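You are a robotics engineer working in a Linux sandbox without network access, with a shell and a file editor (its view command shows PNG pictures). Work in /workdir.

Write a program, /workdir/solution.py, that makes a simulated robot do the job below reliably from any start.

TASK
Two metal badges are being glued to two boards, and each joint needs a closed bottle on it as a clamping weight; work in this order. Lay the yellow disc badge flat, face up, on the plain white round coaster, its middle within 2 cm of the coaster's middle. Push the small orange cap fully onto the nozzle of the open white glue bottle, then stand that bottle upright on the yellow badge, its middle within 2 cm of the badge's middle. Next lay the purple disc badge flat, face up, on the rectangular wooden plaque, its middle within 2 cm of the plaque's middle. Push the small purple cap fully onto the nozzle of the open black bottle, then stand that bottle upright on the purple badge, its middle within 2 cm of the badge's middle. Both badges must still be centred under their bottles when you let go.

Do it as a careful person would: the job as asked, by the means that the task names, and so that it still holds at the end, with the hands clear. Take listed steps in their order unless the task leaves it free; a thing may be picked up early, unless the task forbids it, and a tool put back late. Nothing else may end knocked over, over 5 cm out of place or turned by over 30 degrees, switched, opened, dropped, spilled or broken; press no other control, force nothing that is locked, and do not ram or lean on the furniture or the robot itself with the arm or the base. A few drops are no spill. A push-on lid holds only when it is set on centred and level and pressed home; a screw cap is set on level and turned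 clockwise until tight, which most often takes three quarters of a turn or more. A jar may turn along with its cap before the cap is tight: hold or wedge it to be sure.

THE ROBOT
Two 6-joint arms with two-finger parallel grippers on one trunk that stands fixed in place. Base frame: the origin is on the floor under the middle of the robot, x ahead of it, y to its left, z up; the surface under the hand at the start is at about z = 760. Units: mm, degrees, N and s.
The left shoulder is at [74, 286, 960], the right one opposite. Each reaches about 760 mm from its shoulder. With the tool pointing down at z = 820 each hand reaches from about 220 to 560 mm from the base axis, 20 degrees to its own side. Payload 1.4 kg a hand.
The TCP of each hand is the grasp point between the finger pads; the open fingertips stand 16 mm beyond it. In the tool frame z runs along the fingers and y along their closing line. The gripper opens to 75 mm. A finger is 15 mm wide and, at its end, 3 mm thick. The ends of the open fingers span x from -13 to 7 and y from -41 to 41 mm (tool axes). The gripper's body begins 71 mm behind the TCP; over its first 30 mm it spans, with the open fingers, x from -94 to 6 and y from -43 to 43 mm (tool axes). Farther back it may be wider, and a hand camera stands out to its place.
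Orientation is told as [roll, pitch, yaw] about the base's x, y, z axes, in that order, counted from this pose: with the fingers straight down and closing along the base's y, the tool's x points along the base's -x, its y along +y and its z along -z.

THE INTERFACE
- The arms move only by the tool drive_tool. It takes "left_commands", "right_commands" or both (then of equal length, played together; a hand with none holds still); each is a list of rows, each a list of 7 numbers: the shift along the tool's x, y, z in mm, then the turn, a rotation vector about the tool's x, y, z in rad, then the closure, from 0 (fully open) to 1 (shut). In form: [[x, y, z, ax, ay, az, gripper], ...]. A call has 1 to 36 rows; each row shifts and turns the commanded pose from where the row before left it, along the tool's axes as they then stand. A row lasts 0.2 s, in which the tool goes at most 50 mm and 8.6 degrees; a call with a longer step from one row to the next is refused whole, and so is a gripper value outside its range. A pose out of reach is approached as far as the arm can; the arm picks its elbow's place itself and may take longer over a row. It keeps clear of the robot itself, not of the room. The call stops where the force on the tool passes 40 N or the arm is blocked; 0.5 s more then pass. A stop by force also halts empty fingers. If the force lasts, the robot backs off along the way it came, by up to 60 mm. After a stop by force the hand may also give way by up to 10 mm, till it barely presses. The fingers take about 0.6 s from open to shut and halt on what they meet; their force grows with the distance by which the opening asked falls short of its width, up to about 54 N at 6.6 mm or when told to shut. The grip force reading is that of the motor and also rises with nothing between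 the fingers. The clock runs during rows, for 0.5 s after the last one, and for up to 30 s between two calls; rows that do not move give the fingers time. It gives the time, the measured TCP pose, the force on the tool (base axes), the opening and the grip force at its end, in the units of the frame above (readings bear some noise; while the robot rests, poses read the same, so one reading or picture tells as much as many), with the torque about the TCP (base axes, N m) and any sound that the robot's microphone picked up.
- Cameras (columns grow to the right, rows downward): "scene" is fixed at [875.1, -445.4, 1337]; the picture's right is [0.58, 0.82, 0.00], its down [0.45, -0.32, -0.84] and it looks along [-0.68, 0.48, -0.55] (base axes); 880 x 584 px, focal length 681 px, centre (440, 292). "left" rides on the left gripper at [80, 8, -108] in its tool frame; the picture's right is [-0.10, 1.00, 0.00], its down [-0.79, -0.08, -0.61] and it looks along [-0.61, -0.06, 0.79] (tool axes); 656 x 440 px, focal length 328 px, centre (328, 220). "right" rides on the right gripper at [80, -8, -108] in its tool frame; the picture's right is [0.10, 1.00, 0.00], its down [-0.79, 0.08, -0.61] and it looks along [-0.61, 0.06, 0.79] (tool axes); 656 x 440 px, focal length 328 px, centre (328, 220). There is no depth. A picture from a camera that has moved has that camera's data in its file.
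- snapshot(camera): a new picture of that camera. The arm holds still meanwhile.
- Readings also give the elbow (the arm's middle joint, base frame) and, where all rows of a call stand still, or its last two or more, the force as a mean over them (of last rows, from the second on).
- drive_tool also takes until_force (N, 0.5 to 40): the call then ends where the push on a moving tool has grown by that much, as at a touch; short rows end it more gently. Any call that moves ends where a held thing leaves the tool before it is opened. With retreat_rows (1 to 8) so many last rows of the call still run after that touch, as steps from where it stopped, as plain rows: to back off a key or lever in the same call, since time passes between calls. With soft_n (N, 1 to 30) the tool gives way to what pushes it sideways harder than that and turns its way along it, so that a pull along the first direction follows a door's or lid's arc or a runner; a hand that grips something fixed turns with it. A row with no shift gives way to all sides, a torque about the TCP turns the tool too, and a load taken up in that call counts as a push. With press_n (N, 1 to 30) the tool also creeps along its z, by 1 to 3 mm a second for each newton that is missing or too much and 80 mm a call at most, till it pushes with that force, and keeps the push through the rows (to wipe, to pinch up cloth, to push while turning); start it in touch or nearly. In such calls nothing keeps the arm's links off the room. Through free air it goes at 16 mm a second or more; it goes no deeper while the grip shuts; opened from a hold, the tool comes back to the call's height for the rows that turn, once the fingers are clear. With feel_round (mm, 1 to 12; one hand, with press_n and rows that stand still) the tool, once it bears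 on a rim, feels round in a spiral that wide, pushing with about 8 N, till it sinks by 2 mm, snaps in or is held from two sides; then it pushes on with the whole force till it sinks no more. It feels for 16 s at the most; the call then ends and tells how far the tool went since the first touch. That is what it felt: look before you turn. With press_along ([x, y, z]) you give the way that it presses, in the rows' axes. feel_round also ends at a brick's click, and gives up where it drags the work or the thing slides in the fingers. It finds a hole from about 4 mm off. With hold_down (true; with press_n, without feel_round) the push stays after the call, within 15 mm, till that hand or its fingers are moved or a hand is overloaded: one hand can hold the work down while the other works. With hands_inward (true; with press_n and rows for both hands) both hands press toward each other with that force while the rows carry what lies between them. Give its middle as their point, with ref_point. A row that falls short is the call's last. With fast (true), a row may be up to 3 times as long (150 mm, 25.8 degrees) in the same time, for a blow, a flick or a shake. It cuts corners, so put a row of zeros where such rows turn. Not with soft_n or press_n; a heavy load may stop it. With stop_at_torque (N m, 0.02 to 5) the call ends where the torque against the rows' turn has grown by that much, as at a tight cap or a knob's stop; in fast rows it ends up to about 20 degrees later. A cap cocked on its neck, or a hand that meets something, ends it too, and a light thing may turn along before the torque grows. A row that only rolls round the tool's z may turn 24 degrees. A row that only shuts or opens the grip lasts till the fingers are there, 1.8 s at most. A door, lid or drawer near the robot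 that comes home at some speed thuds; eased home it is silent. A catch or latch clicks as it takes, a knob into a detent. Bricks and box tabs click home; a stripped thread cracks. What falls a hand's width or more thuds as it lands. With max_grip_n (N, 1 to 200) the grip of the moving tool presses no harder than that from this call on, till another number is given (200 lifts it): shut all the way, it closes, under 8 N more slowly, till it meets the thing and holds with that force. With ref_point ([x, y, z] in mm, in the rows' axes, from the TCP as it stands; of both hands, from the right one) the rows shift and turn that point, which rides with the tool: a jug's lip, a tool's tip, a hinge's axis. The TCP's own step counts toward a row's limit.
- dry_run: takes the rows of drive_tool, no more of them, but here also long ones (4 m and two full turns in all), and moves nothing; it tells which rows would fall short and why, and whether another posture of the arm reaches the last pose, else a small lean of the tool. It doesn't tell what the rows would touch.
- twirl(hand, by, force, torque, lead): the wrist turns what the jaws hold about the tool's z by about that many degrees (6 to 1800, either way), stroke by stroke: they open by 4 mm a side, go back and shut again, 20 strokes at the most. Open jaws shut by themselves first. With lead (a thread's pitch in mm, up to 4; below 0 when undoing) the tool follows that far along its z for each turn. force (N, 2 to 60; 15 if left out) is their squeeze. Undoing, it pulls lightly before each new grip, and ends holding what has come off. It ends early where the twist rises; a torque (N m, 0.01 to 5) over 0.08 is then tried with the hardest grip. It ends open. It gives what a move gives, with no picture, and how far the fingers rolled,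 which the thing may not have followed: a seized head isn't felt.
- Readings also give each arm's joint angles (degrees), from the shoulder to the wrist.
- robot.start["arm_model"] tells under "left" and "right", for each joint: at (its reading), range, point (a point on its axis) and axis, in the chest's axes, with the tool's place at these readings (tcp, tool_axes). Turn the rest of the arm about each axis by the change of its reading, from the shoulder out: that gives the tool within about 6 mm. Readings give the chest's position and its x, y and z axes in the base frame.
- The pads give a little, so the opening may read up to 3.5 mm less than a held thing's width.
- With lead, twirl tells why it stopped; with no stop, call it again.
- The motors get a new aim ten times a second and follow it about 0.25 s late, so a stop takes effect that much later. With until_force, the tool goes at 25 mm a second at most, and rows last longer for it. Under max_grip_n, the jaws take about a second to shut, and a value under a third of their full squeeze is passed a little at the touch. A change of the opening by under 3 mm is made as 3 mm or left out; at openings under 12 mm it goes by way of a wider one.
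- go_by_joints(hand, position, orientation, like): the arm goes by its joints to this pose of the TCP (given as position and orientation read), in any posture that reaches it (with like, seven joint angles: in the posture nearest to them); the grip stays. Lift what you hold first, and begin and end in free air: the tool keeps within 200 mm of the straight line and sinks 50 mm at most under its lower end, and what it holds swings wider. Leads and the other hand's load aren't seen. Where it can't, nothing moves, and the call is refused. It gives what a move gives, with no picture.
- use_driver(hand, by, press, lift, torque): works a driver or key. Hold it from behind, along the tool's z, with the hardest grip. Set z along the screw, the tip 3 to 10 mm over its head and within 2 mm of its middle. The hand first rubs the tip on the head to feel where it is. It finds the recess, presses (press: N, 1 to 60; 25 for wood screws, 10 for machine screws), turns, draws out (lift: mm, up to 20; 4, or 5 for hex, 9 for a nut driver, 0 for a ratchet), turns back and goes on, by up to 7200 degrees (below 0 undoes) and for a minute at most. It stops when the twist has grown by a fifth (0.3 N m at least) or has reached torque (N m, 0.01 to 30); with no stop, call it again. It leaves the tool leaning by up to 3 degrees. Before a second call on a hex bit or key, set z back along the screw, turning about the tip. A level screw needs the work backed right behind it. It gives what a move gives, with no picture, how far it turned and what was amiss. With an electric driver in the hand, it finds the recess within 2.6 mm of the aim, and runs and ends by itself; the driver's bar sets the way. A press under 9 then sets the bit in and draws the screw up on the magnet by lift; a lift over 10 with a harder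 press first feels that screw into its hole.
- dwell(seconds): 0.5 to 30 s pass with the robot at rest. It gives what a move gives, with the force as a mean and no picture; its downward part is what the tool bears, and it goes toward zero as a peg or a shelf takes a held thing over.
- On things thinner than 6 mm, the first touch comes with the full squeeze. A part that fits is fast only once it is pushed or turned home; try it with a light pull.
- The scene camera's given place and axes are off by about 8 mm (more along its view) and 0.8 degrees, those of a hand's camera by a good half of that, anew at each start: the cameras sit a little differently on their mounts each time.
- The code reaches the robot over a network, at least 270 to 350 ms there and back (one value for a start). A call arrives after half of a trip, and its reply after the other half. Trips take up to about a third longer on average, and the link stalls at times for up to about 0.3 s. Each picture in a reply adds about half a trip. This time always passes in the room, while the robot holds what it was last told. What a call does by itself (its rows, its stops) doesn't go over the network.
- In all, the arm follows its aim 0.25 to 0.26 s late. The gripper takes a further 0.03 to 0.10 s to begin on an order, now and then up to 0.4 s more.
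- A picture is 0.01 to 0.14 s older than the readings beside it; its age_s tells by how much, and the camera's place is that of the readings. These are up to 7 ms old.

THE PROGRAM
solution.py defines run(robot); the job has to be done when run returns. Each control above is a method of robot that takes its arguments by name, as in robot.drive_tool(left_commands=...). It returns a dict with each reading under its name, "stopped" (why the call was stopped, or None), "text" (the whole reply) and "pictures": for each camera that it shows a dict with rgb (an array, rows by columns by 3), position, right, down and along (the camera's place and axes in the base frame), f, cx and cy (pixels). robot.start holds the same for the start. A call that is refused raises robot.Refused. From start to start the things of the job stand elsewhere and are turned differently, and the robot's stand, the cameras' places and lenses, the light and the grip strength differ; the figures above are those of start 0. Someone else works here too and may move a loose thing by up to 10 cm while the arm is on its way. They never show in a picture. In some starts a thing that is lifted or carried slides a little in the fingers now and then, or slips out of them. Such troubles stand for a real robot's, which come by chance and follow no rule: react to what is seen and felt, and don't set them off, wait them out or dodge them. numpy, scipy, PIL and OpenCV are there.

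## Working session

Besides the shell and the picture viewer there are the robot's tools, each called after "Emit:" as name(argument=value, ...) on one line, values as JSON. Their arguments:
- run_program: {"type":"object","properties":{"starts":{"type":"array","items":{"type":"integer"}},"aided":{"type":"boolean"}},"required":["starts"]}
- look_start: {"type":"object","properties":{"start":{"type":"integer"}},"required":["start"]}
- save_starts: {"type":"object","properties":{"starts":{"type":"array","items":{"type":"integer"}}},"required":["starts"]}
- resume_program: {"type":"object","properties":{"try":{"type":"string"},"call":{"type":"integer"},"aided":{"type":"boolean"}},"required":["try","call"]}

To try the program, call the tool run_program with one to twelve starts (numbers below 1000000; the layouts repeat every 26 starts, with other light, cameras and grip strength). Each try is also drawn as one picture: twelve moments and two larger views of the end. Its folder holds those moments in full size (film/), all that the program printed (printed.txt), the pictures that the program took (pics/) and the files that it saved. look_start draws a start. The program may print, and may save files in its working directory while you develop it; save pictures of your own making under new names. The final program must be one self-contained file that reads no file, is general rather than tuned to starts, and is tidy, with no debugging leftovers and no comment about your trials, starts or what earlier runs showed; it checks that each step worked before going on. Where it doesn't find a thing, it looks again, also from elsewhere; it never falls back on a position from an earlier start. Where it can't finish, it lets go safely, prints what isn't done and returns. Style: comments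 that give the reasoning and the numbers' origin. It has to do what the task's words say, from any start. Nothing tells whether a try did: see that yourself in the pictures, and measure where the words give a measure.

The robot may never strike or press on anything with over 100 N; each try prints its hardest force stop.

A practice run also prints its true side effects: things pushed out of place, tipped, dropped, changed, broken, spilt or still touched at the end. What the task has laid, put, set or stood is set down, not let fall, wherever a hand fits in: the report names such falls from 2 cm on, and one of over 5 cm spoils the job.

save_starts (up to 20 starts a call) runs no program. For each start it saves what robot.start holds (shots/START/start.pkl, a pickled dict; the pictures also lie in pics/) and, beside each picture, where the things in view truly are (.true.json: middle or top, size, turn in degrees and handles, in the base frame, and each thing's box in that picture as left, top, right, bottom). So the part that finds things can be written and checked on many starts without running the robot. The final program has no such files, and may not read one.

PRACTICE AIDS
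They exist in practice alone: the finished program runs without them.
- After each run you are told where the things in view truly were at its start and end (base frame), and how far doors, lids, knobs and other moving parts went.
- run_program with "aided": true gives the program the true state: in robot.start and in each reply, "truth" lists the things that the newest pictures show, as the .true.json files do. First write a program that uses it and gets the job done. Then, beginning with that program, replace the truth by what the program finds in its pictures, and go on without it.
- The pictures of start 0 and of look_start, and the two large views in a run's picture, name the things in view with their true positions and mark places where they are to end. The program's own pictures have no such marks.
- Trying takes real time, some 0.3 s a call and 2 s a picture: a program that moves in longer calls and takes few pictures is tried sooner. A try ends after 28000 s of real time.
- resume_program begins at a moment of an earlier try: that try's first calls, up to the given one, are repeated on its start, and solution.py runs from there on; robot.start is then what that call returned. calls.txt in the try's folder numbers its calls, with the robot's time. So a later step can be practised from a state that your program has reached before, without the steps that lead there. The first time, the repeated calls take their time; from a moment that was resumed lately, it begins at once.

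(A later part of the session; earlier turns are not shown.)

```bash
cd /workdir && sed -n 900,1330p solution.py
```

```text
                thing = self.unload()
                way = (self.tool.p - before)[:2]      # it fell somewhere on this way
                self.world.lose(thing, before[:2] + way / 2, length(way) / 2 + MOVED_AT_MOST)
                raise Setback(f"the {thing.name} has slipped out of the fingers")
            if halted:
                raise Setback(f"the {self.hand} arm stopped: {reply['stopped'] or 'a move fell short'}")

    def unload(self):
        thing, self.held = self.held, None
        thing.holder, thing.ruled_out = None, []
        return thing

    def drive(self, legs):
        """Take the commanded pose through (joint angles, mm a row, rows of rest) in straight lines."""
        rows, pose = [], self.command
        for angles, pace, rest in legs:
            start, end = pose, self.linkage.forward(angles)[0]
            count = int(way_between(start, end) / pace) + 1
            for k in range(1, count + 1):
                before, pose = pose, start.towards(end, k / count)
                step = before.inverse() * pose
                rows.append([*map(float, step.p), *map(float, turn_of(step.axes)), self.closure])
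            rows += [[0.0] * 6 + [self.closure]] * rest
        self.send(rows)

    def move(self, *goals, pace=STEADY, touching=False):
        """Go through true poses, the last 10 mm slowly, leading each joint by its friction and load."""
        # The arm follows 0.25 s late; a row of rest at each corner keeps it from cutting them.
        legs = [(goal, pace, 1) for goal in goals[:-1]]
        start, end = goals[-2] if legs else self.tool, goals[-1]
        way = way_between(start, end)
        descent = start.p[2] - end.p[2] > 0.3 * way
        if descent:
            end = end.moved(self.aim_off)
        if way > 20:
            legs.append((start.towards(end, 1 - 10 / way), pace, 0))
        angles, commands = self.angles, []
        for goal, pace, rest in legs + [(end, min(pace, SLOW), 0)]:
            before, angles = angles, self.reach(goal, angles)
            friction = FRICTION + FRICTION_PER_MM * length((goal.p - self.linkage.points[0])[:2])
            sense = np.clip((angles - before) / 0.002, -1, 1)     # 0.002 rad is under 1 mm at the tool
            command = angles + self.sag + friction * sense
            if self.held and self.held.kind == "bottle":
                command += self.wind_up(angles, self.held.in_hand.carry(50 * UP), BOTTLE_WEIGHT)
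            commands.append((command, pace, rest))
        self.drive(commands)
        # Where a joint sticks is partly chance, so only a part of each miss is learnt.
        miss = self.tool.p - goals[-1].p
        if descent and not touching and miss[2] > HELD_UP:
            self.aim_off[:] = 0
            raise Setback(f"something holds the {self.hand} hand up")
        if descent and not touching and way < 100:
            self.aim_off = np.clip(self.aim_off - 0.6 * miss, -8, 8)
        elif not descent:
            self.sag += 0.15 * (angles - self.angles)

    def settle(self, goal, tolerance):
        """Until the TCP is this near its goal, come down on it anew: like descents miss alike."""
        for _ in range(4):
            if length(goal.p - self.tool.p) < tolerance:
                return
            self.move(goal.moved(8 * UP), goal)

    def press(self, angles, point, force):
        """In this posture, bear straight down on a point (tool axes) with about this force.

        The wrist is so soft that merely commanding a lower pose would push along the
        line through the wrist.  So each joint is wound up by its share of the load."""
        self.drive([(angles + self.sag - self.wind_up(angles, point, force), SLOW, 2)])

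    def relax(self):
        """Take the tension out of the joints, so that the hand stays put when the fingers move."""
        self.drive([(self.angles + self.sag, SLOW, 0)])

    def open(self, opening):
        self.closure = float(1 - opening / FULL_OPENING)
        if abs(opening - self.opening) > 2:
            self.send([[0.0] * 6 + [self.closure]])

    def shut(self, force):
        self.closure = 1.0
        self.send([[0.0] * 6 + [self.closure]] * 3, max_grip_n=force)


# ------------------------------------------------------- looking and planning

ROOM = 22.0              # kept between a travelling hand and anything else; moves err by up to 8 mm
FAIR_MATCH, GOOD_MATCH = 0.45, 0.6     # merits (colour x edges x share in sight); 1 is a perfect match

# From where a hand looks round: distance from its shoulder's axis, heading towards its
# own side (degrees), height over the table and lean (degrees).  The first is where it rests.
OUTLOOKS = ((250, 25, 260, 15), (250, 50, 260, 15), (250, -10, 260, 15), (330, -35, 220, 0),
            (360, 0, 220, 5), (330, 35, 220, 0), (250, 0, 200, -10), (260, -45, 200, -10), (250, 45, 200, -10))
BEHIND_FINGERS = surface_points(gripper_parts(0)[-1:] + CAMERA_AND_WRIST)
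# By how many degrees a hand may face to the side of the line from its shoulder.
SWINGS = (0, 12, -12, 24, -24, 36, -36, 50, -50, 65, -65, 80, -80, 95, -95, 108, -108)


def best_of(*matches):
    return max(filter(None, matches), key=lambda match: match.merit, default=None)


class Rig:
    """The robot with its two arms, and the world as its cameras have shown it."""

    def __init__(self, robot):
        self.robot, self.world = robot, World()
        self.things = self.world.things
        self.arms = {hand: Arm(robot, self.world, hand) for hand in HANDS}
        self.views = {}         # the latest of each camera
        self.setbacks = 0       # in a row

    def take_view(self, camera, picture=None):
        """Take a picture, and work out from where it was taken and what the robot hides in it."""
        arm = self.arms.get(camera)
        picture = picture or self.robot.snapshot(camera=camera)["pictures"][camera]
        read, mount = stated_pose(picture), Pose()
        if arm:
            if not arm.mount_found and not arm.held:
                arm.find_mount(picture)
            read, mount = read * arm.stated_mount.inverse(), arm.mount
            arm.arrive(read, arm.angles)
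        view = self.views[camera] = View(picture, self.world.corrected(camera, read) * mount)
        view.camera, view.read, view.mount = camera, read, mount
        view.sort_colours()
        view.too_flat = view.grazing()
        view.robot = view.cover([part for other in self.arms.values() if other is not arm for part in other.parts()], 4)
        if arm:
            pose, view.pose = view.pose, mount      # the hand itself is known best in tool axes
            view.robot = np.minimum(view.robot, view.cover(gripper_parts(arm.opening), 2))
            if arm.held:
                self.watch_load(arm, view)
                view.robot = np.minimum(view.robot, view.cover(arm.load_parts(), 4))
            view.pose = pose
        return view

    def look(self, camera, picture=None):
        """Take a picture and learn all that it shows; gives the things that were found in it."""
        world, view = self.world, self.take_view(camera, picture)
        # Things are first sought where they are believed to be.  That corrects the
        # camera's pose, so a second round finds more; the last seeks what is missing.
        seen = set()
        for seek in (self.seek_at_place, self.seek_at_place, self.seek_anew):
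            matches = {thing: seek(view, thing) for thing in self.things.values()
                       if thing.loose() and thing not in seen}
            matches = {thing: match for thing, match in matches.items() if match}
            for thing, match in matches.items():
                if not thing.known:
                    world.put(thing, match.place, match.heading, match.tip)
            if matches:
                world.absorb(view, matches)
                seen |= set(matches)
            for thing in world.standing():
                thing.floor = world.floor_at(world.place(thing), thing)
        return seen

    def cover_for(self, view, thing):
        """What hides a thing: the robot, and all things but those that it could rest on."""
        parts = [self.world.pose(other).carry(part) for other in self.world.standing()
                 if other is not thing and other.top() > thing.floor + thing.height / 4 for part in other.parts()]
        cover = np.minimum(view.robot, view.cover(parts, 3))
        # Seen edge on, a flat thing's outline says little about its place.
        return np.minimum(cover, view.too_flat) if thing.height < thing.radius else cover

    def seek_at_place(self, view, thing, support=CLEAR_OUTLINE):
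        if not thing.known:
            return None
        world, cover, place = self.world, self.cover_for(view, thing), self.world.place(thing)
        spread, away = world.spread(world.slots[view.camera], 6), length(world.pose(thing).p - view.pose.p)
        doubt = length([*world.spread(thing.slot, 2), *spread[:3], *(spread[3:] * away)])
        match = doubt < 8 and world.prove(view, thing, cover, place, world.heading(thing), thing.tip, doubt)
        if not match or match.support < CLEAR_OUTLINE:
            radius = min(10 + 1.5 * doubt, 70)
            match = best_of(match, world.find(view, thing, cover, place, radius, thing.tip, True))
        return match if match and match.support >= support else None

    def presence(self, view, thing):
        """Which share of a thing should be in sight, and how well its place shows its colours."""
        cover, pose = self.cover_for(view, thing), self.world.pose(thing)
        groups, sight = probes(thing, pose, view.pose.p), pose.inverse().carry(view.pose.p)
        in_sight = min(view.visible(points, cover)[1].mean() for _, points, inside in groups if inside)
        if thing.kind == "bottle" and length(sight[:2]) < 0.5 * length(sight):      # end on, it hides its own label
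            in_sight = 0.0
        return in_sight, colour_scores(view, groups, block((-4, 0, 4), (-4, 0, 4), (0,)), cover).max()

    def seek_anew(self, view, thing):
        """Search for a thing that is lost or has not shown clearly at its place."""
        world, cover = self.world, self.cover_for(view, thing)

        def search(middle, radius, merit):
            tips = (0.0, LYING) if thing.kind in ("cap", "bottle") and thing.touched else (0.0,)
            match = best_of(*(world.find(view, thing, cover, middle, radius, tip, False) for tip in tips))
            return match if match and match.merit > merit else None

        if thing.known:
            place, (in_sight, still_there) = world.place(thing), self.presence(view, thing)
            here = self.seek_at_place(view, thing, support=0)
            match = search(place, MOVED_AT_MOST, FAIR_MATCH if in_sight > 0.6 else GOOD_MATCH)
            if match and (match.merit > here.merit + 0.1 if here else match.colour > still_there + 0.1):
                world.lose(thing, place)
                return match
            covered = any(other.kind == "bottle" and other is not thing and world.distance(other, place) < 0
                          for other in world.obstacles())
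            if here or covered or in_sight < 0.8 or still_there > 0.15:
                return here
            world.lose(thing, place)
        if thing.last_seen is None:
            return search(np.reshape(WORK_AREA, (2, 2)).mean(1), ANYWHERE, FAIR_MATCH)
        return search(thing.last_seen, thing.stray, GOOD_MATCH * ramp(thing.stray, MOVED_AT_MOST, ANYWHERE))

    def watch_load(self, arm, view):
        """Follow a held thing as it slides or swings between the pads.  The view is in tool axes here."""
        thing = arm.held
        colour = view.classes["label" if thing.kind == "bottle" else thing.colour]
        if thing.cap:
            colour = np.maximum(colour, view.classes[thing.cap.colour])

        def scores(points, normals, gap):
            """For outlines: how much of each has the thing's colour inside and another one outside."""
            pixels, seen = view.visible(points, view.robot)
            inner, outer = pixels - gap * normals, pixels + gap * normals
            jump = np.linalg.norm(sample(view.tones, inner) - sample(view.tones, outer), axis=-1)
            agree = (0.7 + 0.3 * sample(colour, inner)) * ramp(jump, 0.04, 0.2)
            return (agree * seen).sum(-1) / np.maximum(seen.sum(-1), 0.3 * len(normals))

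        # A thing can slide as far as it reaches into the fingers, and swing about their closing line.
        points, normals = (array[::2] for array in thing.close_outline(view, thing.gripped))
        reach = np.linspace(-1, 1, 25) * (36 if thing.kind == "bottle" else 18)
        changes = block(reach, np.radians(np.arange(-30, 31, 6)), reach)
        spins = Rotation.from_rotvec(changes * [0, 1, 0]).as_matrix()
        # Outlines look alike along the line of sight and when tilted either way: the least change wins.
        prices = 0.05 * np.linalg.norm(changes / [reach[-1], 0.25, reach[-1]], axis=1)
        coarse = scores(points @ spins.transpose(0, 2, 1) + (changes * [1, 0, 1])[:, None], normals, 4) - prices
        fits, pick, spread = [], prices.argmin(), np.array([2, 0.5, 2, 0.01, 0.05, 0.01])
        # What was taken lying points at the camera, so a slide would not show; only its old pose is tried.
        for _ in range(1 if thing.tip == LYING else 9):
            guess = Pose(changes[pick] * [1, 0, 1], spins[pick]) * thing.gripped
            fit = fit_outline(view, thing.close_outline, guess, spread, view.robot, 4.0)
            if fit and fit.support > 0.6:
                fit.slid = prices[pick] > 0
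                agreement = scores(*thing.close_outline(view, fit.pose), 2)
                fit.merit = fit.support * agreement - prices[pick] - 0.08 * fit.slid
                fits.append(fit)
            coarse[(np.abs(changes - changes[pick]) < [4, 0.15, 4]).all(1)] = -1
            pick = coarse.argmax()
        fit = best_of(*fits)
        if fit and fit.slid:
            change = fit.pose * thing.gripped.inverse()
            thing.slide += length(change.p) + 20 * length(turn_of(change.axes))      # at the end of a pad
            thing.gripped = fit.pose
        if fit:
            thing.in_hand = fit.pose

    def gaps(self, tool, points, things):
        """How far points that ride with the tool keep from each thing, from the robot, and last from the table."""
        points = tool.carry(points)
        x, y, z = points.T
        shoulder = self.arms["left"].linkage.points[0]
        # (how far beside, how far above) for each.  The last two are the shelf under the shoulders
        # and the shoulders' housings, as large as the arm's own guard against them has them.
        apart = [(self.world.distance(thing, points), z - thing.top()) for thing in things]
        apart += [(x - 150, z - 850), (np.hypot(x - shoulder[0], np.abs(y) - shoulder[1]) - 62, z - 1030)]
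        gaps = [(np.hypot(np.maximum(beside, 0), np.maximum(above, 0)) + np.minimum(np.maximum(beside, above), 0)).min()
                for beside, above in apart]
        return np.array(gaps + [z.min() - TABLE_Z])

    def rate(self, arm, poses, points, spared):
        """What speaks against working at these poses, in mm of missing room; None if it can't be done."""
        others = [thing for thing in self.world.obstacles() if thing not in spared]
        boards = [thing for thing in spared if thing.kind in ("coaster", "plaque")]
        room = min(min(self.gaps(pose, points, others)[:-1].min(), *self.gaps(pose, BEHIND_FINGERS, boards))
                   for pose in poses)
        if room < 5:
            return None
        bends = [arm.elbow_at(pose) for pose in poses]
        return max(0, ROOM - room) + 20 * max(0, np.radians(50) - min(bends)) if all(bends) else None

    def best_heading(self, arm, spot, cost_of):
        """(cost, heading) of the best way for an arm to face a spot, or None."""
        # Straight from the shoulder is best, unless that has failed twice in a row.
        liked = (0, 0, 24, -24)[self.setbacks % 4]
        best = None
        for price, swing in sorted((abs(swing - liked) / 6, swing) for swing in SWINGS):
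            if best and best[0] < price:
                break
            heading = arm.linkage.heading_to(spot) + np.radians(swing)
            cost = cost_of(heading)
            if cost is not None and (best is None or cost + price < best[0]):
                best = (cost + price, heading)
        return best

    def route(self, arm, goal):
        """The poses of the lowest clear route to a goal: straight, or up, over and down.  None if there is none."""
        start, points, things = arm.tool, surface_points(arm.hand_parts()), self.world.obstacles()
        # What is close at either end may stay that close, but only on the way up or down.
        near = np.minimum(ROOM, np.minimum(self.gaps(start, points, things), self.gaps(goal, points, things))) - 3

        def free(first, last, need):
            poses = [first.towards(last, part) for part in np.linspace(0, 1, 3 + int(way_between(first, last) / 15))]
            return (all((self.gaps(pose, points, things) >= need).all() for pose in poses)
                    and arm.can_follow(poses[::2] + [last]))

        def raised(end, z):
            """A pose at that height from which the hand can get straight to an end, or None."""
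            if z < end.p[2] + 1:
                return end
            above = end.moved((z - end.p[2]) * UP)
            poses = map(arm.drawn_in, (above, arm.at_ease(above.p)))
            return next((pose for pose in poses if pose and free(end, pose, near)), None)

        def routes():
            yield [start, goal]
            for z in np.arange(max(start.p[2], goal.p[2]), TABLE_Z + 330, 15):
                up, over = raised(start, z), raised(goal, z)
                if up and over:
                    yield [up, over]
                    yield [up, arm.at_ease(up.towards(over, 0.5).p), over]

        for route in routes():
            if all(free(*leg, np.maximum(near, 8)) for leg in zip(route, route[1:])):
                return [corner for corner in route if corner not in (start, goal)] + [goal]
        return None

    def travel(self, arm, goal):
        route = self.route(arm, goal)
        if route is None:
            raise Setback(f"the {arm.hand} hand has no free way")
        arm.move(*route, pace=STEADY if arm.held else BRISK)

    def go_to_outlook(self, arm, outlook):
        distance, heading, height, lean = outlook
        heading = np.radians(heading if arm.hand == "left" else -heading)
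        spot = arm.linkage.points[0] * [1, 1, 0] + distance * level(heading) + (TABLE_Z + height) * UP
        if length(arm.tool.p - spot) > 30:
            self.travel(arm, Pose(spot, tool_axes(heading, np.radians(lean))))

    def park(self, arm):
        """Take a hand up and out to its own side, where it hides little and is out of the way."""
        self.go_to_outlook(arm, OUTLOOKS[0])

    def look_round(self, wanted):
        """Look from more and more places until all wanted things have been seen; gives those that weren't."""
        missing = set(wanted)
        for arm in self.arms.values():
            self.park(arm)
        missing -= self.look("scene")
        for rounds in (OUTLOOKS[:1], OUTLOOKS[1:]):
            for arm in self.arms.values():
                for outlook in rounds:
                    if missing:
                        self.go_to_outlook(arm, outlook)
                        missing -= self.look(arm.hand)
                    if missing and outlook != OUTLOOKS[0]:      # the arm at rest may have been in the way
                        missing -= self.look("scene")
                self.park(arm)
        return missing


# -------------------------------------------------------------------- the job

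# How each kind of thing is taken.
#   leans:   of the tool, in degrees, the best first.  A badge needs the flat of the fingertips;
#            a cap is pushed most safely with the wrist right above it (10 degrees); over a
#            bottle, the gripper's body needs 30 degrees to clear the cap.  What has fallen is taken
#            with the most lean that keeps the camera off the table, to be tipped up the farthest.
#   height:  of the fingertips over what the thing rests on; on a cap they must clear the collar.
#   ahead:   how far the thing's middle is ahead of the fingertips' corner, mid-pad.
#   opening: of the fingers, on the way in and out.   force: of the grip.
#   hover:   how far back and up the hand takes its close look.
#   play:    how far the thing may slide before it is better put down and taken anew.
Grip = namedtuple("Grip", "leans height ahead opening force hover play")
GRIPS = {
    "badge": Grip((15, 22, 30, 38), 0.0, 3.5, 70, 20, (10, 45), 12),
    "cap": Grip((13, 17, 22, 28, 35), 7.0, 4.5, 45, 40, (10, 50), 5),
    "bottle": Grip((30, 38, 46), 70.0, 6.0, 75, 25, (65, 25), 12),
    "fallen cap": Grip((40, 34, 22, 10), 0.0, 1.0, 32, 30, (25, 40), 12),
    "fallen bottle": Grip((40, 34, 22, 10), 12.0, 2.0, 75, 30, (30, 60), 20),
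}
# badge, board, cap, bottle, in the task's order
JOINTS = (("yellow badge", "coaster", "orange cap", "white bottle"),
          ("purple badge", "plaque", "purple cap", "black bottle"))
CENTRED = 12.0                          # the task allows 20 mm; the rest is left for the error of measuring
PUSHES = (8, 12, 15, 18, 22, 26, 30, 34)    # N; push fits take 6 to 30, and the arm stops at 40
BOTH_HANDS_REACH = np.array([340.0, 0.0])
MOST_STEPS = 30                         # the job itself has six


def grip_for(thing, tip):
    return GRIPS[("fallen " if abs(tip) > LYING / 2 else "") + thing.kind]


def upright_tips(thing):
    """How far a thing may be left tipped and still settle on its foot: well under half of
    what topples it, which is 23 degrees for a bottle and 30 for a cap."""
    return np.radians({"bottle": (0, -8, 8), "cap": (0, -6, 6, -12, 12), "badge": (0, -10, 10, -25, 25)}[thing.kind])


def in_hand_pose(thing, lean, tip=0.0):
    """Where a thing is meant to be in the fingers, in tool axes."""
    grip, axes = grip_for(thing, tip), tool_axes(0, np.radians(lean))
    return Pose([-grip.ahead, 0, grip.height] - axes @ FINGERTIP, axes).inverse() * thing.resting(0, 0, 0, tip, 0)


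def holding(thing, in_hand, spot, heading, tip=0.0):
    """The tool's pose at which a thing in the fingers rests on a point."""
    return thing.resting(spot[0], spot[1], heading, tip, spot[2]) * in_hand.inverse()


def top_heading(heading, tip):
    """Where a thing's top points when the hand faces `heading`, or the other way round."""
    return heading + np.pi * (tip < 0)


def hovering(grip, pose):
    back, up = grip.hover
    forward = np.cross(pose.axes[:, 1], UP)
    return pose.moved(up * UP - back * forward * np.sign(forward @ pose.axes[:, 2]))


class Job(Rig):

    # ---- planning

    def spot_of(self, thing):
        return np.r_[self.world.place(thing), thing.floor]

    def top_of(self, thing):
        """Where the foot of what is put on a thing belongs; on a bottle, the cap's."""
        return self.spot_of(thing) + UP * (COLLAR_Z if thing.kind == "bottle" else thing.height)

    def stack(self, thing):
```

```bash
cd /workdir && sed -n 1330,1771p solution.py
```

```text
    def stack(self, thing):
        """A thing and those it rests on."""
        return [thing] + [other for other in self.world.standing() if other is not thing
                          and other.top() <= thing.floor and self.world.distance(other, self.world.place(thing)) < 0]

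    def plan_end(self, arm, thing, in_hand, spot, spared, tip=0.0, heading=None, suits=None):
        """(cost, heading) for taking a thing at a point or putting it there, or None.

        `suits` tells whether the thing may be left there with its top at some heading."""
        grip = grip_for(thing, tip)
        load = arm.load_parts() if in_hand is thing.in_hand else []
        points = surface_points(gripper_parts(grip.opening) + CAMERA_AND_WRIST + load)

        def cost_of(heading):
            pose = holding(thing, in_hand, spot, heading, tip)
            cost = self.rate(arm, [hovering(grip, pose), pose], points, spared + [thing])
            return cost if cost is None or suits is None or suits(thing, spot, top_heading(heading, tip)) else None

        if heading is None:
            return self.best_heading(arm, spot, cost_of)
        cost = cost_of(heading)
        return None if cost is None else (cost, heading)

    def can_be_stood_up(self, thing, spot, heading):
        """Whether a hand could take a thing that lay there so that it can be tipped onto its foot."""
        in_hand = in_hand_pose(thing, grip_for(thing, LYING).leans[0], -LYING)
        return any(self.plan_end(arm, thing, in_hand, spot, [], -LYING, heading + np.pi) for arm in self.arms.values())

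    def plan(self, thing, spot, spared, without=()):
        """(arm, pose in hand, heading) for taking a thing so that it can be put on a point, or None."""
        plans, below = [], self.stack(thing)[1:]
        for arm in self.arms.values():
            for rank, lean in enumerate(GRIPS[thing.kind].leans):
                if plans and 4 * rank > min(plan[0] for plan in plans):
                    break
                in_hand = in_hand_pose(thing, lean)
                take = self.plan_end(arm, thing, in_hand, self.spot_of(thing), [*below, *without])
                put = take and self.plan_end(arm, thing, in_hand, spot, [*spared, *without])
                if put:
                    plans.append((take[0] + put[0] + 4 * rank, arm, in_hand, take[1]))
        return min(plans, key=lambda plan: plan[0])[1:] if plans else None

    def plan_fallen(self, thing, without=()):
        """(arm, pose in hand, heading, tip) for taking a thing that has fallen, or None.

        The hand can tip by 80 degrees, from leaning forward to leaning back,
        so it is best taken with much lean and with its top behind."""
        plans, lying, spot = [], thing.tip == LYING, self.spot_of(thing)
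        for arm, tip in product(self.arms.values(), (-LYING, LYING) if lying else (thing.tip,)):
            grip = grip_for(thing, tip)
            for rank, lean in enumerate(grip.leans):
                in_hand = in_hand_pose(thing, lean, tip)
                heading = top_heading(self.world.heading(thing), tip) if lying else None
                way = self.plan_end(arm, thing, in_hand, spot, [*self.stack(thing)[1:], *without], tip, heading)
                if way and (without or self.route(arm, hovering(grip, holding(thing, in_hand, spot, way[1], tip)))):
                    plans.append((way[0] + 10 * rank + 30 * (tip > 0), arm, in_hand, None if lying else way[1], tip))
        return min(plans, key=lambda plan: plan[0])[1:] if plans else None

    def free_spots(self, thing, near):
        """Points on bare table with room for a thing and the fingers, the nearest first."""
        # The table's edges aren't known, but it does reach round all places where things have stood.
        places = [self.world.place(other) for other in self.world.standing()]
        places += [other.taken_from for other in self.things.values() if other.taken_from is not None]
        low, high = np.min(places, 0) - 40, np.max(places, 0) + 40
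        offsets = block(np.arange(-280, 281, 40), np.arange(-280, 281, 40), (0,))
        disc = np.vstack([lathe((radius, 0))[::4] for radius in (10, thing.radius + 25)])

        def bare(spot):
            looks = ((view.classes["wood"], *view.visible(spot + disc, view.robot)) for view in self.views.values())
            return any(seen.mean() > 0.7 and sample(wood, pixels[seen]).mean() > 0.85 for wood, pixels, seen in looks)

        for spot in np.r_[near, TABLE_Z] + offsets[np.linalg.norm(offsets, axis=1).argsort(kind="stable")]:
            if ((low < spot[:2]).all() and (spot[:2] < high).all()
                    and all(self.world.distance(other, spot) > thing.radius + 25
                            for other in self.world.obstacles() if other is not thing)
                    and (np.array_equal(spot[:2], thing.taken_from) or bare(spot))):
                yield spot

    # ---- single actions

    def unmoved(self, thing, before):
        if not thing.known:
            raise Setback(f"the {thing.name} is not where it was")
        if length(self.world.place(thing) - before) > 15:
            raise Setback(f"the {thing.name} has been moved")

    def give_up_place(self, thing, why):
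        """Perhaps something else was taken for a thing; it is to be sought elsewhere first."""
        thing.ruled_out.append(self.world.place(thing))
        self.world.lose(thing, self.world.place(thing))
        raise Setback(f"the {thing.name} {why}")

    def glance(self, arm, thing):
        """Look at a thing that the hand is working on; it may be hidden, but must not have changed."""
        before, tip = self.world.place(thing), thing.tip
        self.world.doubt(thing.slot, [1.5, 1.5])      # so that this picture outweighs those from afar
        found = thing in self.look(arm.hand)
        self.unmoved(thing, before)
        if thing.tip != tip:
            raise Setback(f"the {thing.name} has {'fallen over' if thing.tip else 'not fallen after all'}")
        if found and thing.kind == "cap" and wrong_way_round(self.views[arm.hand], self.world.pose(thing)):
            self.world.reverse(thing)
            raise Setback(f"the {thing.name} is the other way round")
        return found

    def see(self, arm, thing):
        """Look closely at a thing that the hand is about to work on; it has to show."""
        if self.glance(arm, thing) or self.glance(arm, thing):
            return
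        # If its outline stays unclear after two setbacks, its colour at the known place has to do.
        if self.setbacks < 2 or self.presence(self.views[arm.hand], thing)[1] < 0.4:
            self.give_up_place(thing, "does not show where it should be")

    def check_hold(self, arm):
        if arm.held.slide > grip_for(arm.held, arm.held.tip).play:
            raise Setback(f"the {arm.held.name} has slid in the fingers")

    def take(self, arm, thing, in_hand, heading, tip=0.0):
        """Grip a thing and lift it a little.

        A lying one sets the heading itself; its top is ahead, or behind if `tip` is below 0."""
        grip = grip_for(thing, tip)

        def pose(up=0.0):
            along = top_heading(self.world.heading(thing), tip) if heading is None else heading
            return holding(thing, in_hand, self.spot_of(thing) + up * UP, along, tip)

        for other in self.arms.values():
            if other is not arm:
                self.park(other)
        arm.open(grip.opening)
        self.travel(arm, hovering(grip, pose()))
        self.see(arm, thing)
        arm.settle(hovering(grip, pose()), 7.0)
        thing.touched = True
        above = 0.0 if grip.height else 4.0      # fingertips that go right down feel their way
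        arm.move(pose(above))
        self.glance(arm, thing)
        arm.settle(pose(above), 2.0 if thing.kind == "cap" else 3.0)
        if above:
            self.lower(arm, pose())
        arm.relax()
        arm.shut(grip.force)
        if not -4.5 < arm.opening - 2 * thing.radius < 2.5:
            raise Setback(f"the fingers missed the {thing.name}")
        # The pads centre the thing and square it up; the rest stays as it was seen.
        seen = arm.tool.inverse() * self.world.pose(thing)
        axes = tool_axes(0, np.arctan2(-seen.axes[0, 2], -seen.axes[2, 2])).T
        thing.gripped = thing.in_hand = Pose(thing.middle(seen) * [1, 0, 1] - axes[:, 2] * thing.height / 2, axes)
        thing.taken_from, thing.slide = self.world.place(thing), 0.0
        arm.held, thing.holder = thing, arm
        arm.move(arm.tool.moved(22 * UP), pace=12)
        self.look(arm.hand)

    def lower(self, arm, pose, early=()):
        """Go down by `early` heights to a pose and on, 2 mm at a time, until something holds the hand up."""
        for up in (*early, -2, -4, -6, -8, -10):
            arm.move(pose.moved(up * UP), pace=SLOW, touching=True)
            # Friction alone holds the hand some 2 mm over its aim, 4.5 at most; above the pose only that counts.
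            if arm.tool.p[2] - pose.p[2] - up > (2 if up < 0 else 4.5):
                return
        raise Setback(f"the {arm.hand} hand meets nothing where it should")

    def set_down(self, arm, spot, tip, target=None, suits=None):
        """Put what a hand holds on a thing or else on a point of the table, let go and draw back."""
        thing = arm.held
        way = self.plan_end(arm, thing, thing.in_hand, spot, self.stack(target) if target else [], tip, suits=suits)
        if way is None:
            return False

        def pose(up=0.0):
            point = self.top_of(target) if target else spot
            pose = holding(thing, thing.in_hand, point, way[1], tip)
            # After a slide the fingertips may stand out below the thing.
            lowest = pose.carry(np.vstack(gripper_parts(arm.opening)))[:, 2].min()
            return pose.moved((up + max(0, point[2] - lowest - 1)) * UP)

        if target:
            # A bottle hides the badge below it, so that is looked at from the side the hand comes from.
            side = pose().axes[:, 1] * np.sign(pose().axes[:, 1] @ (arm.tool.p - pose().p))
            self.travel(arm, pose(25).moved((50 * side - 12 * level(way[1])) * (thing.kind == "bottle")))
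            self.see(arm, target)
            place = self.world.place(target)
            if length((arm.tool.p - pose().p)[:2]) > 8:
                self.travel(arm, pose(22))
                self.look(arm.hand)
                self.unmoved(target, place)
            arm.move(pose(7))
            self.look(arm.hand)
            self.unmoved(target, place)
            arm.settle(pose(7), 3.5)
            self.lower(arm, pose())
        elif self.route(arm, pose(25)):
            self.travel(arm, pose(25))
            self.look(arm.hand)
            self.lower(arm, pose(), early=(18, 12, 7, 2))
        else:
            return False
        arm.relax()
        lying = abs(tip) > LYING / 2
        self.world.put(arm.unload(), thing.middle(arm.tool * thing.in_hand)[:2], top_heading(way[1], tip),
                       LYING * lying, spread=8)
        grip = grip_for(thing, tip)
        # Beside a badge the fingertips all but touch the board, and opening wide would drag it along.
        arm.open(arm.opening + 8 if thing.kind == "badge" else grip.opening)
        arm.move(hovering(grip, arm.tool))
        self.look(arm.hand)
        return True

    def put_aside(self, arm, near=None):
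        """Put what a hand holds on bare table, if possible where it came from and on its foot."""
        thing = arm.held
        places = (thing.taken_from if near is None else near, BOTH_HANDS_REACH)
        spots = [spot for place in places for spot in islice(self.free_spots(thing, place), 16)]
        lying = np.radians([-90, 90, -100, 100, -80, 80])
        for tips, suits in ((upright_tips(thing), None), (lying, self.can_be_stood_up), (lying, None)):
            if any(self.set_down(arm, spot, tip, suits=suits) for spot, tip in product(spots, tips)):
                return
        raise Setback(f"there is no free spot for the {thing.name}")

    def push_on(self, arm, bottle):
        """Thread the held cap over the nozzle, then push harder and harder until it is heard to snap home."""
        cap = arm.held
        way = self.plan_end(arm, cap, cap.in_hand, self.top_of(bottle), [bottle])
        if way is None:
            return False

        def pose(up=0.0):
            return holding(cap, cap.in_hand, self.top_of(bottle) + up * UP, way[1])

        nozzle = NOZZLE_Z - COLLAR_Z
        self.travel(arm, pose(nozzle + 22))
        self.see(arm, bottle)
        self.check_hold(arm)
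        bottle.touched = True
        arm.move(pose(nozzle + 7))
        self.see(arm, bottle)
        self.check_hold(arm)
        arm.settle(pose(nozzle + 7), 1.8)      # the nozzle's tip has 3.5 mm of play in the cap's mouth
        arm.heard = ""
        for up in (nozzle - 3, nozzle - 9, 6, 0):
            arm.move(pose(up), pace=SLOW, touching=True)
            if arm.tool.p[2] - pose(up).p[2] > 5 and "snap" not in arm.heard:
                arm.move(pose(nozzle + 15))
                raise Setback(f"the {cap.name} has caught on the nozzle")
        self.look(arm.hand)
        seat = arm.reach(pose(), arm.angles)
        for force in PUSHES:
            snapped = "snap" in arm.heard       # one push more follows the snap, to bed the cap on the collar
            arm.press(seat, cap.in_hand.p, force)
            if snapped:
                break
        arm.press(seat, cap.in_hand.p, 0)
        if "snap" not in arm.heard and self.pulls_off(arm, bottle):
            arm.move(pose(nozzle + 15), pace=SLOW)
            raise Setback(f"the {cap.name} did not snap home")
        arm.relax()
        arm.unload()
        cap.bottle, bottle.cap = bottle, cap
        arm.open(GRIPS["cap"].opening)
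        arm.move(hovering(GRIPS["cap"], arm.tool))
        self.see(arm, bottle)
        return True

    def pulls_off(self, arm, bottle):
        """Whether the held cap comes away when it is lifted a little.  If the bottle comes along, it is put back."""
        seat, standing = arm.tool, self.world.pose(bottle)
        arm.move(seat.moved(20 * UP), pace=SLOW)      # the bottle's weight takes up to 8 mm off this
        view, spread = self.take_view(arm.hand), np.array([1.5] * 3 + [0.02] * 3)
        fits = [fit_outline(view, bottle.close_outline, pose, spread, view.robot, 4.0)
                for pose in (standing, arm.tool * seat.inverse() * standing)]
        stayed, risen = (fit.support if fit else 0 for fit in fits)
        if stayed > risen:
            return True
        self.lower(arm, seat, early=(4,))
        return False

    def bring(self, thing, target):
        """Take a thing, unless it is in a hand already, and put it on its target."""
        print(f"Bringing the {thing.name} to the {target.name}.")
        if not thing.holder:
            planner = partial(self.plan, thing, self.top_of(target), self.stack(target))
            plan = planner()
            if plan is None:
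                return self.make_room(planner, thing, target) or self.move_aside(thing, BOTH_HANDS_REACH)
            self.take(plan[0], thing, *plan[1:])
            self.check_hold(plan[0])
        arm = thing.holder
        self.look("scene")
        self.unmoved(target, self.world.place(target))
        if thing.kind == "cap":
            done = self.push_on(arm, target)
        else:
            done = any(self.set_down(arm, self.top_of(target), tip, target) for tip in upright_tips(thing))
        if not done:
            self.put_aside(arm, BOTH_HANDS_REACH)

    def move_aside(self, thing, near, shunned=()):
        print(f"Moving the {thing.name} aside.")
        # The hand sticks out by about 100 mm all round.
        spots = (spot for spot in self.free_spots(thing, near)
                 if all(length(spot[:2] - self.world.place(other)) > 140 for other in shunned if other is not thing))
        for spot in islice(spots, 8):
            plan = self.plan(thing, spot, [])
            if plan:
                self.take(plan[0], thing, *plan[1:])
                return self.put_aside(plan[0], spot[:2])
        self.give_up_place(thing, "is where no hand can take it")

    def make_room(self, planner, *things):
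        """Move a bottle away from these things if it is all that spoils a plan; tells whether there was one."""
        for bottle in self.world.standing():
            if (bottle.kind == "bottle" and bottle is not things[0] and bottle.floor == TABLE_Z and not bottle.tip
                    and planner(without=[bottle])):
                self.move_aside(bottle, self.world.place(bottle), things)
                return True
        return False

    def set_right(self, thing):
        """Take a thing that has fallen, and stand it on its foot or else lay it down turned for that."""
        print(f"Setting the {thing.name} right.")
        plan = self.plan_fallen(thing)
        if plan:
            self.take(plan[0], thing, *plan[1:])
            self.put_aside(plan[0])
        elif not self.make_room(partial(self.plan_fallen, thing), thing):
            self.give_up_place(thing, "lies where no hand can take it")

    # ---- the order of work

    def rests_on(self, thing, base):
        return (thing.known and base.known and thing.loose() and not thing.tip
                and length(self.world.place(thing) - self.world.place(base)) < CENTRED)

    def undone(self):
        """The steps that are not done as things now stand, in order, as (thing, target)."""
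        steps = []
        for names in JOINTS:
            badge, board, cap, bottle = (self.things[name] for name in names)
            steps += [(badge, board)] * (not self.rests_on(badge, board))
            steps += [(cap, bottle)] * (cap.bottle is None)
            steps += [(bottle, badge)] * (not self.rests_on(bottle, badge))
        return steps

    def step(self, thing, target):
        """Do one of the job's steps, or first what stands in its way."""
        # Both bottles have to be known at all times, or a hand might run into one.
        lost = [other for other in self.things.values()
                if other.loose() and not other.known and (other in (thing, target) or other.kind == "bottle")]
        on_top = [other for other in self.world.standing()
                  if other is not thing and {thing, target} & set(self.stack(other)[1:])]
        fallen = [other for other in (thing, target) if other.loose() and other.tip]
        for arm in self.arms.values():
            if arm.held and (lost or on_top or fallen or arm.held is not thing
                             or thing.slide > grip_for(thing, thing.tip).play):
                return self.put_aside(arm)
            if arm.held and self.setbacks % 3 == 2:      # a new grip may do better
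                return self.put_aside(arm, BOTH_HANDS_REACH)
        if lost:
            self.seek(lost)
        elif fallen or on_top:
            other = max(fallen + on_top, key=Thing.top)
            self.set_right(other) if other.tip else self.move_aside(other, self.world.place(other))
        else:
            self.bring(thing, target)

    def seek(self, lost):
        """Look round for lost things; failing that, where they were ruled out, under the bottles, and farther off."""
        for thing in self.look_round(lost):
            if thing.last_seen is None or thing.stray == ANYWHERE:
                raise LookupError(f"the {thing.name} is nowhere to be seen")
            covers = [other for other in self.world.standing()
                      if (thing.kind, other.kind) == ("badge", "bottle") and other.floor > TABLE_Z
                      and self.world.distance(other, thing.last_seen) < MOVED_AT_MOST]
            if thing.ruled_out:
                thing.ruled_out = []
            elif covers:
                return self.move_aside(covers[0], self.world.place(covers[0]))
            else:
                thing.stray = ANYWHERE

    def recover(self):
        """After a setback: open empty hands, get them clear of the work and look again."""
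        for arm in self.arms.values():
            if arm.tool.p[2] < TABLE_Z + 220:
                if not arm.held:
                    arm.open(FULL_OPENING)
                    arm.move(arm.tool.moved(40 * UP))
                elif self.gaps(arm.tool, surface_points(arm.hand_parts()), self.world.obstacles()).min() < 15:
                    arm.move(arm.tool.moved(15 * UP))
                self.look(arm.hand)
        self.look("scene")

    def checked(self):
        """With the hands clear, see once more that the boards and the bottles are where they belong."""
        shown = [self.things[name] for names in JOINTS for name in names[1::2]]
        for thing in self.look_round(shown):
            self.world.lose(thing, self.world.place(thing))
        return not self.undone()

    def work(self):
        for camera in ("scene",) + HANDS:
            self.look(camera, self.robot.start["pictures"][camera])
        trouble = False
        for _ in range(MOST_STEPS):
            try:
                if trouble:
                    trouble = False
                    self.recover()
                due = self.undone()
                if due:
                    self.step(*due[0])
                    if len(self.undone()) < len(due):
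                        self.setbacks = 0
                elif self.checked():
                    return
            except Setback as why:
                print(f"Setback: {why}.")
                trouble, self.setbacks = True, self.setbacks + 1

    def wind_down(self):
        """Set down what is still held, take the hands clear and say how the job stands."""
        for arm in self.arms.values():
            for action in (self.put_aside, self.put_aside, self.park, self.park):
                try:
                    if bool(arm.held) == (action == self.put_aside):
                        action(arm)
                except Setback as why:
                    print(f"Setback: {why}.")
        for thing, target in self.undone():
            print(f"Not done: the {thing.name} is not on the {target.name}.")
        if not self.undone():
            print("Done: both badges are centred on their boards, each under its closed bottle.")


def run(robot):
    job = Job(robot)
    try:
        job.work()
    except Exception as why:      # whatever ends the work, the hands still have to be emptied and taken clear
        print(f"Giving up: {why}.")
    job.wind_down()
```

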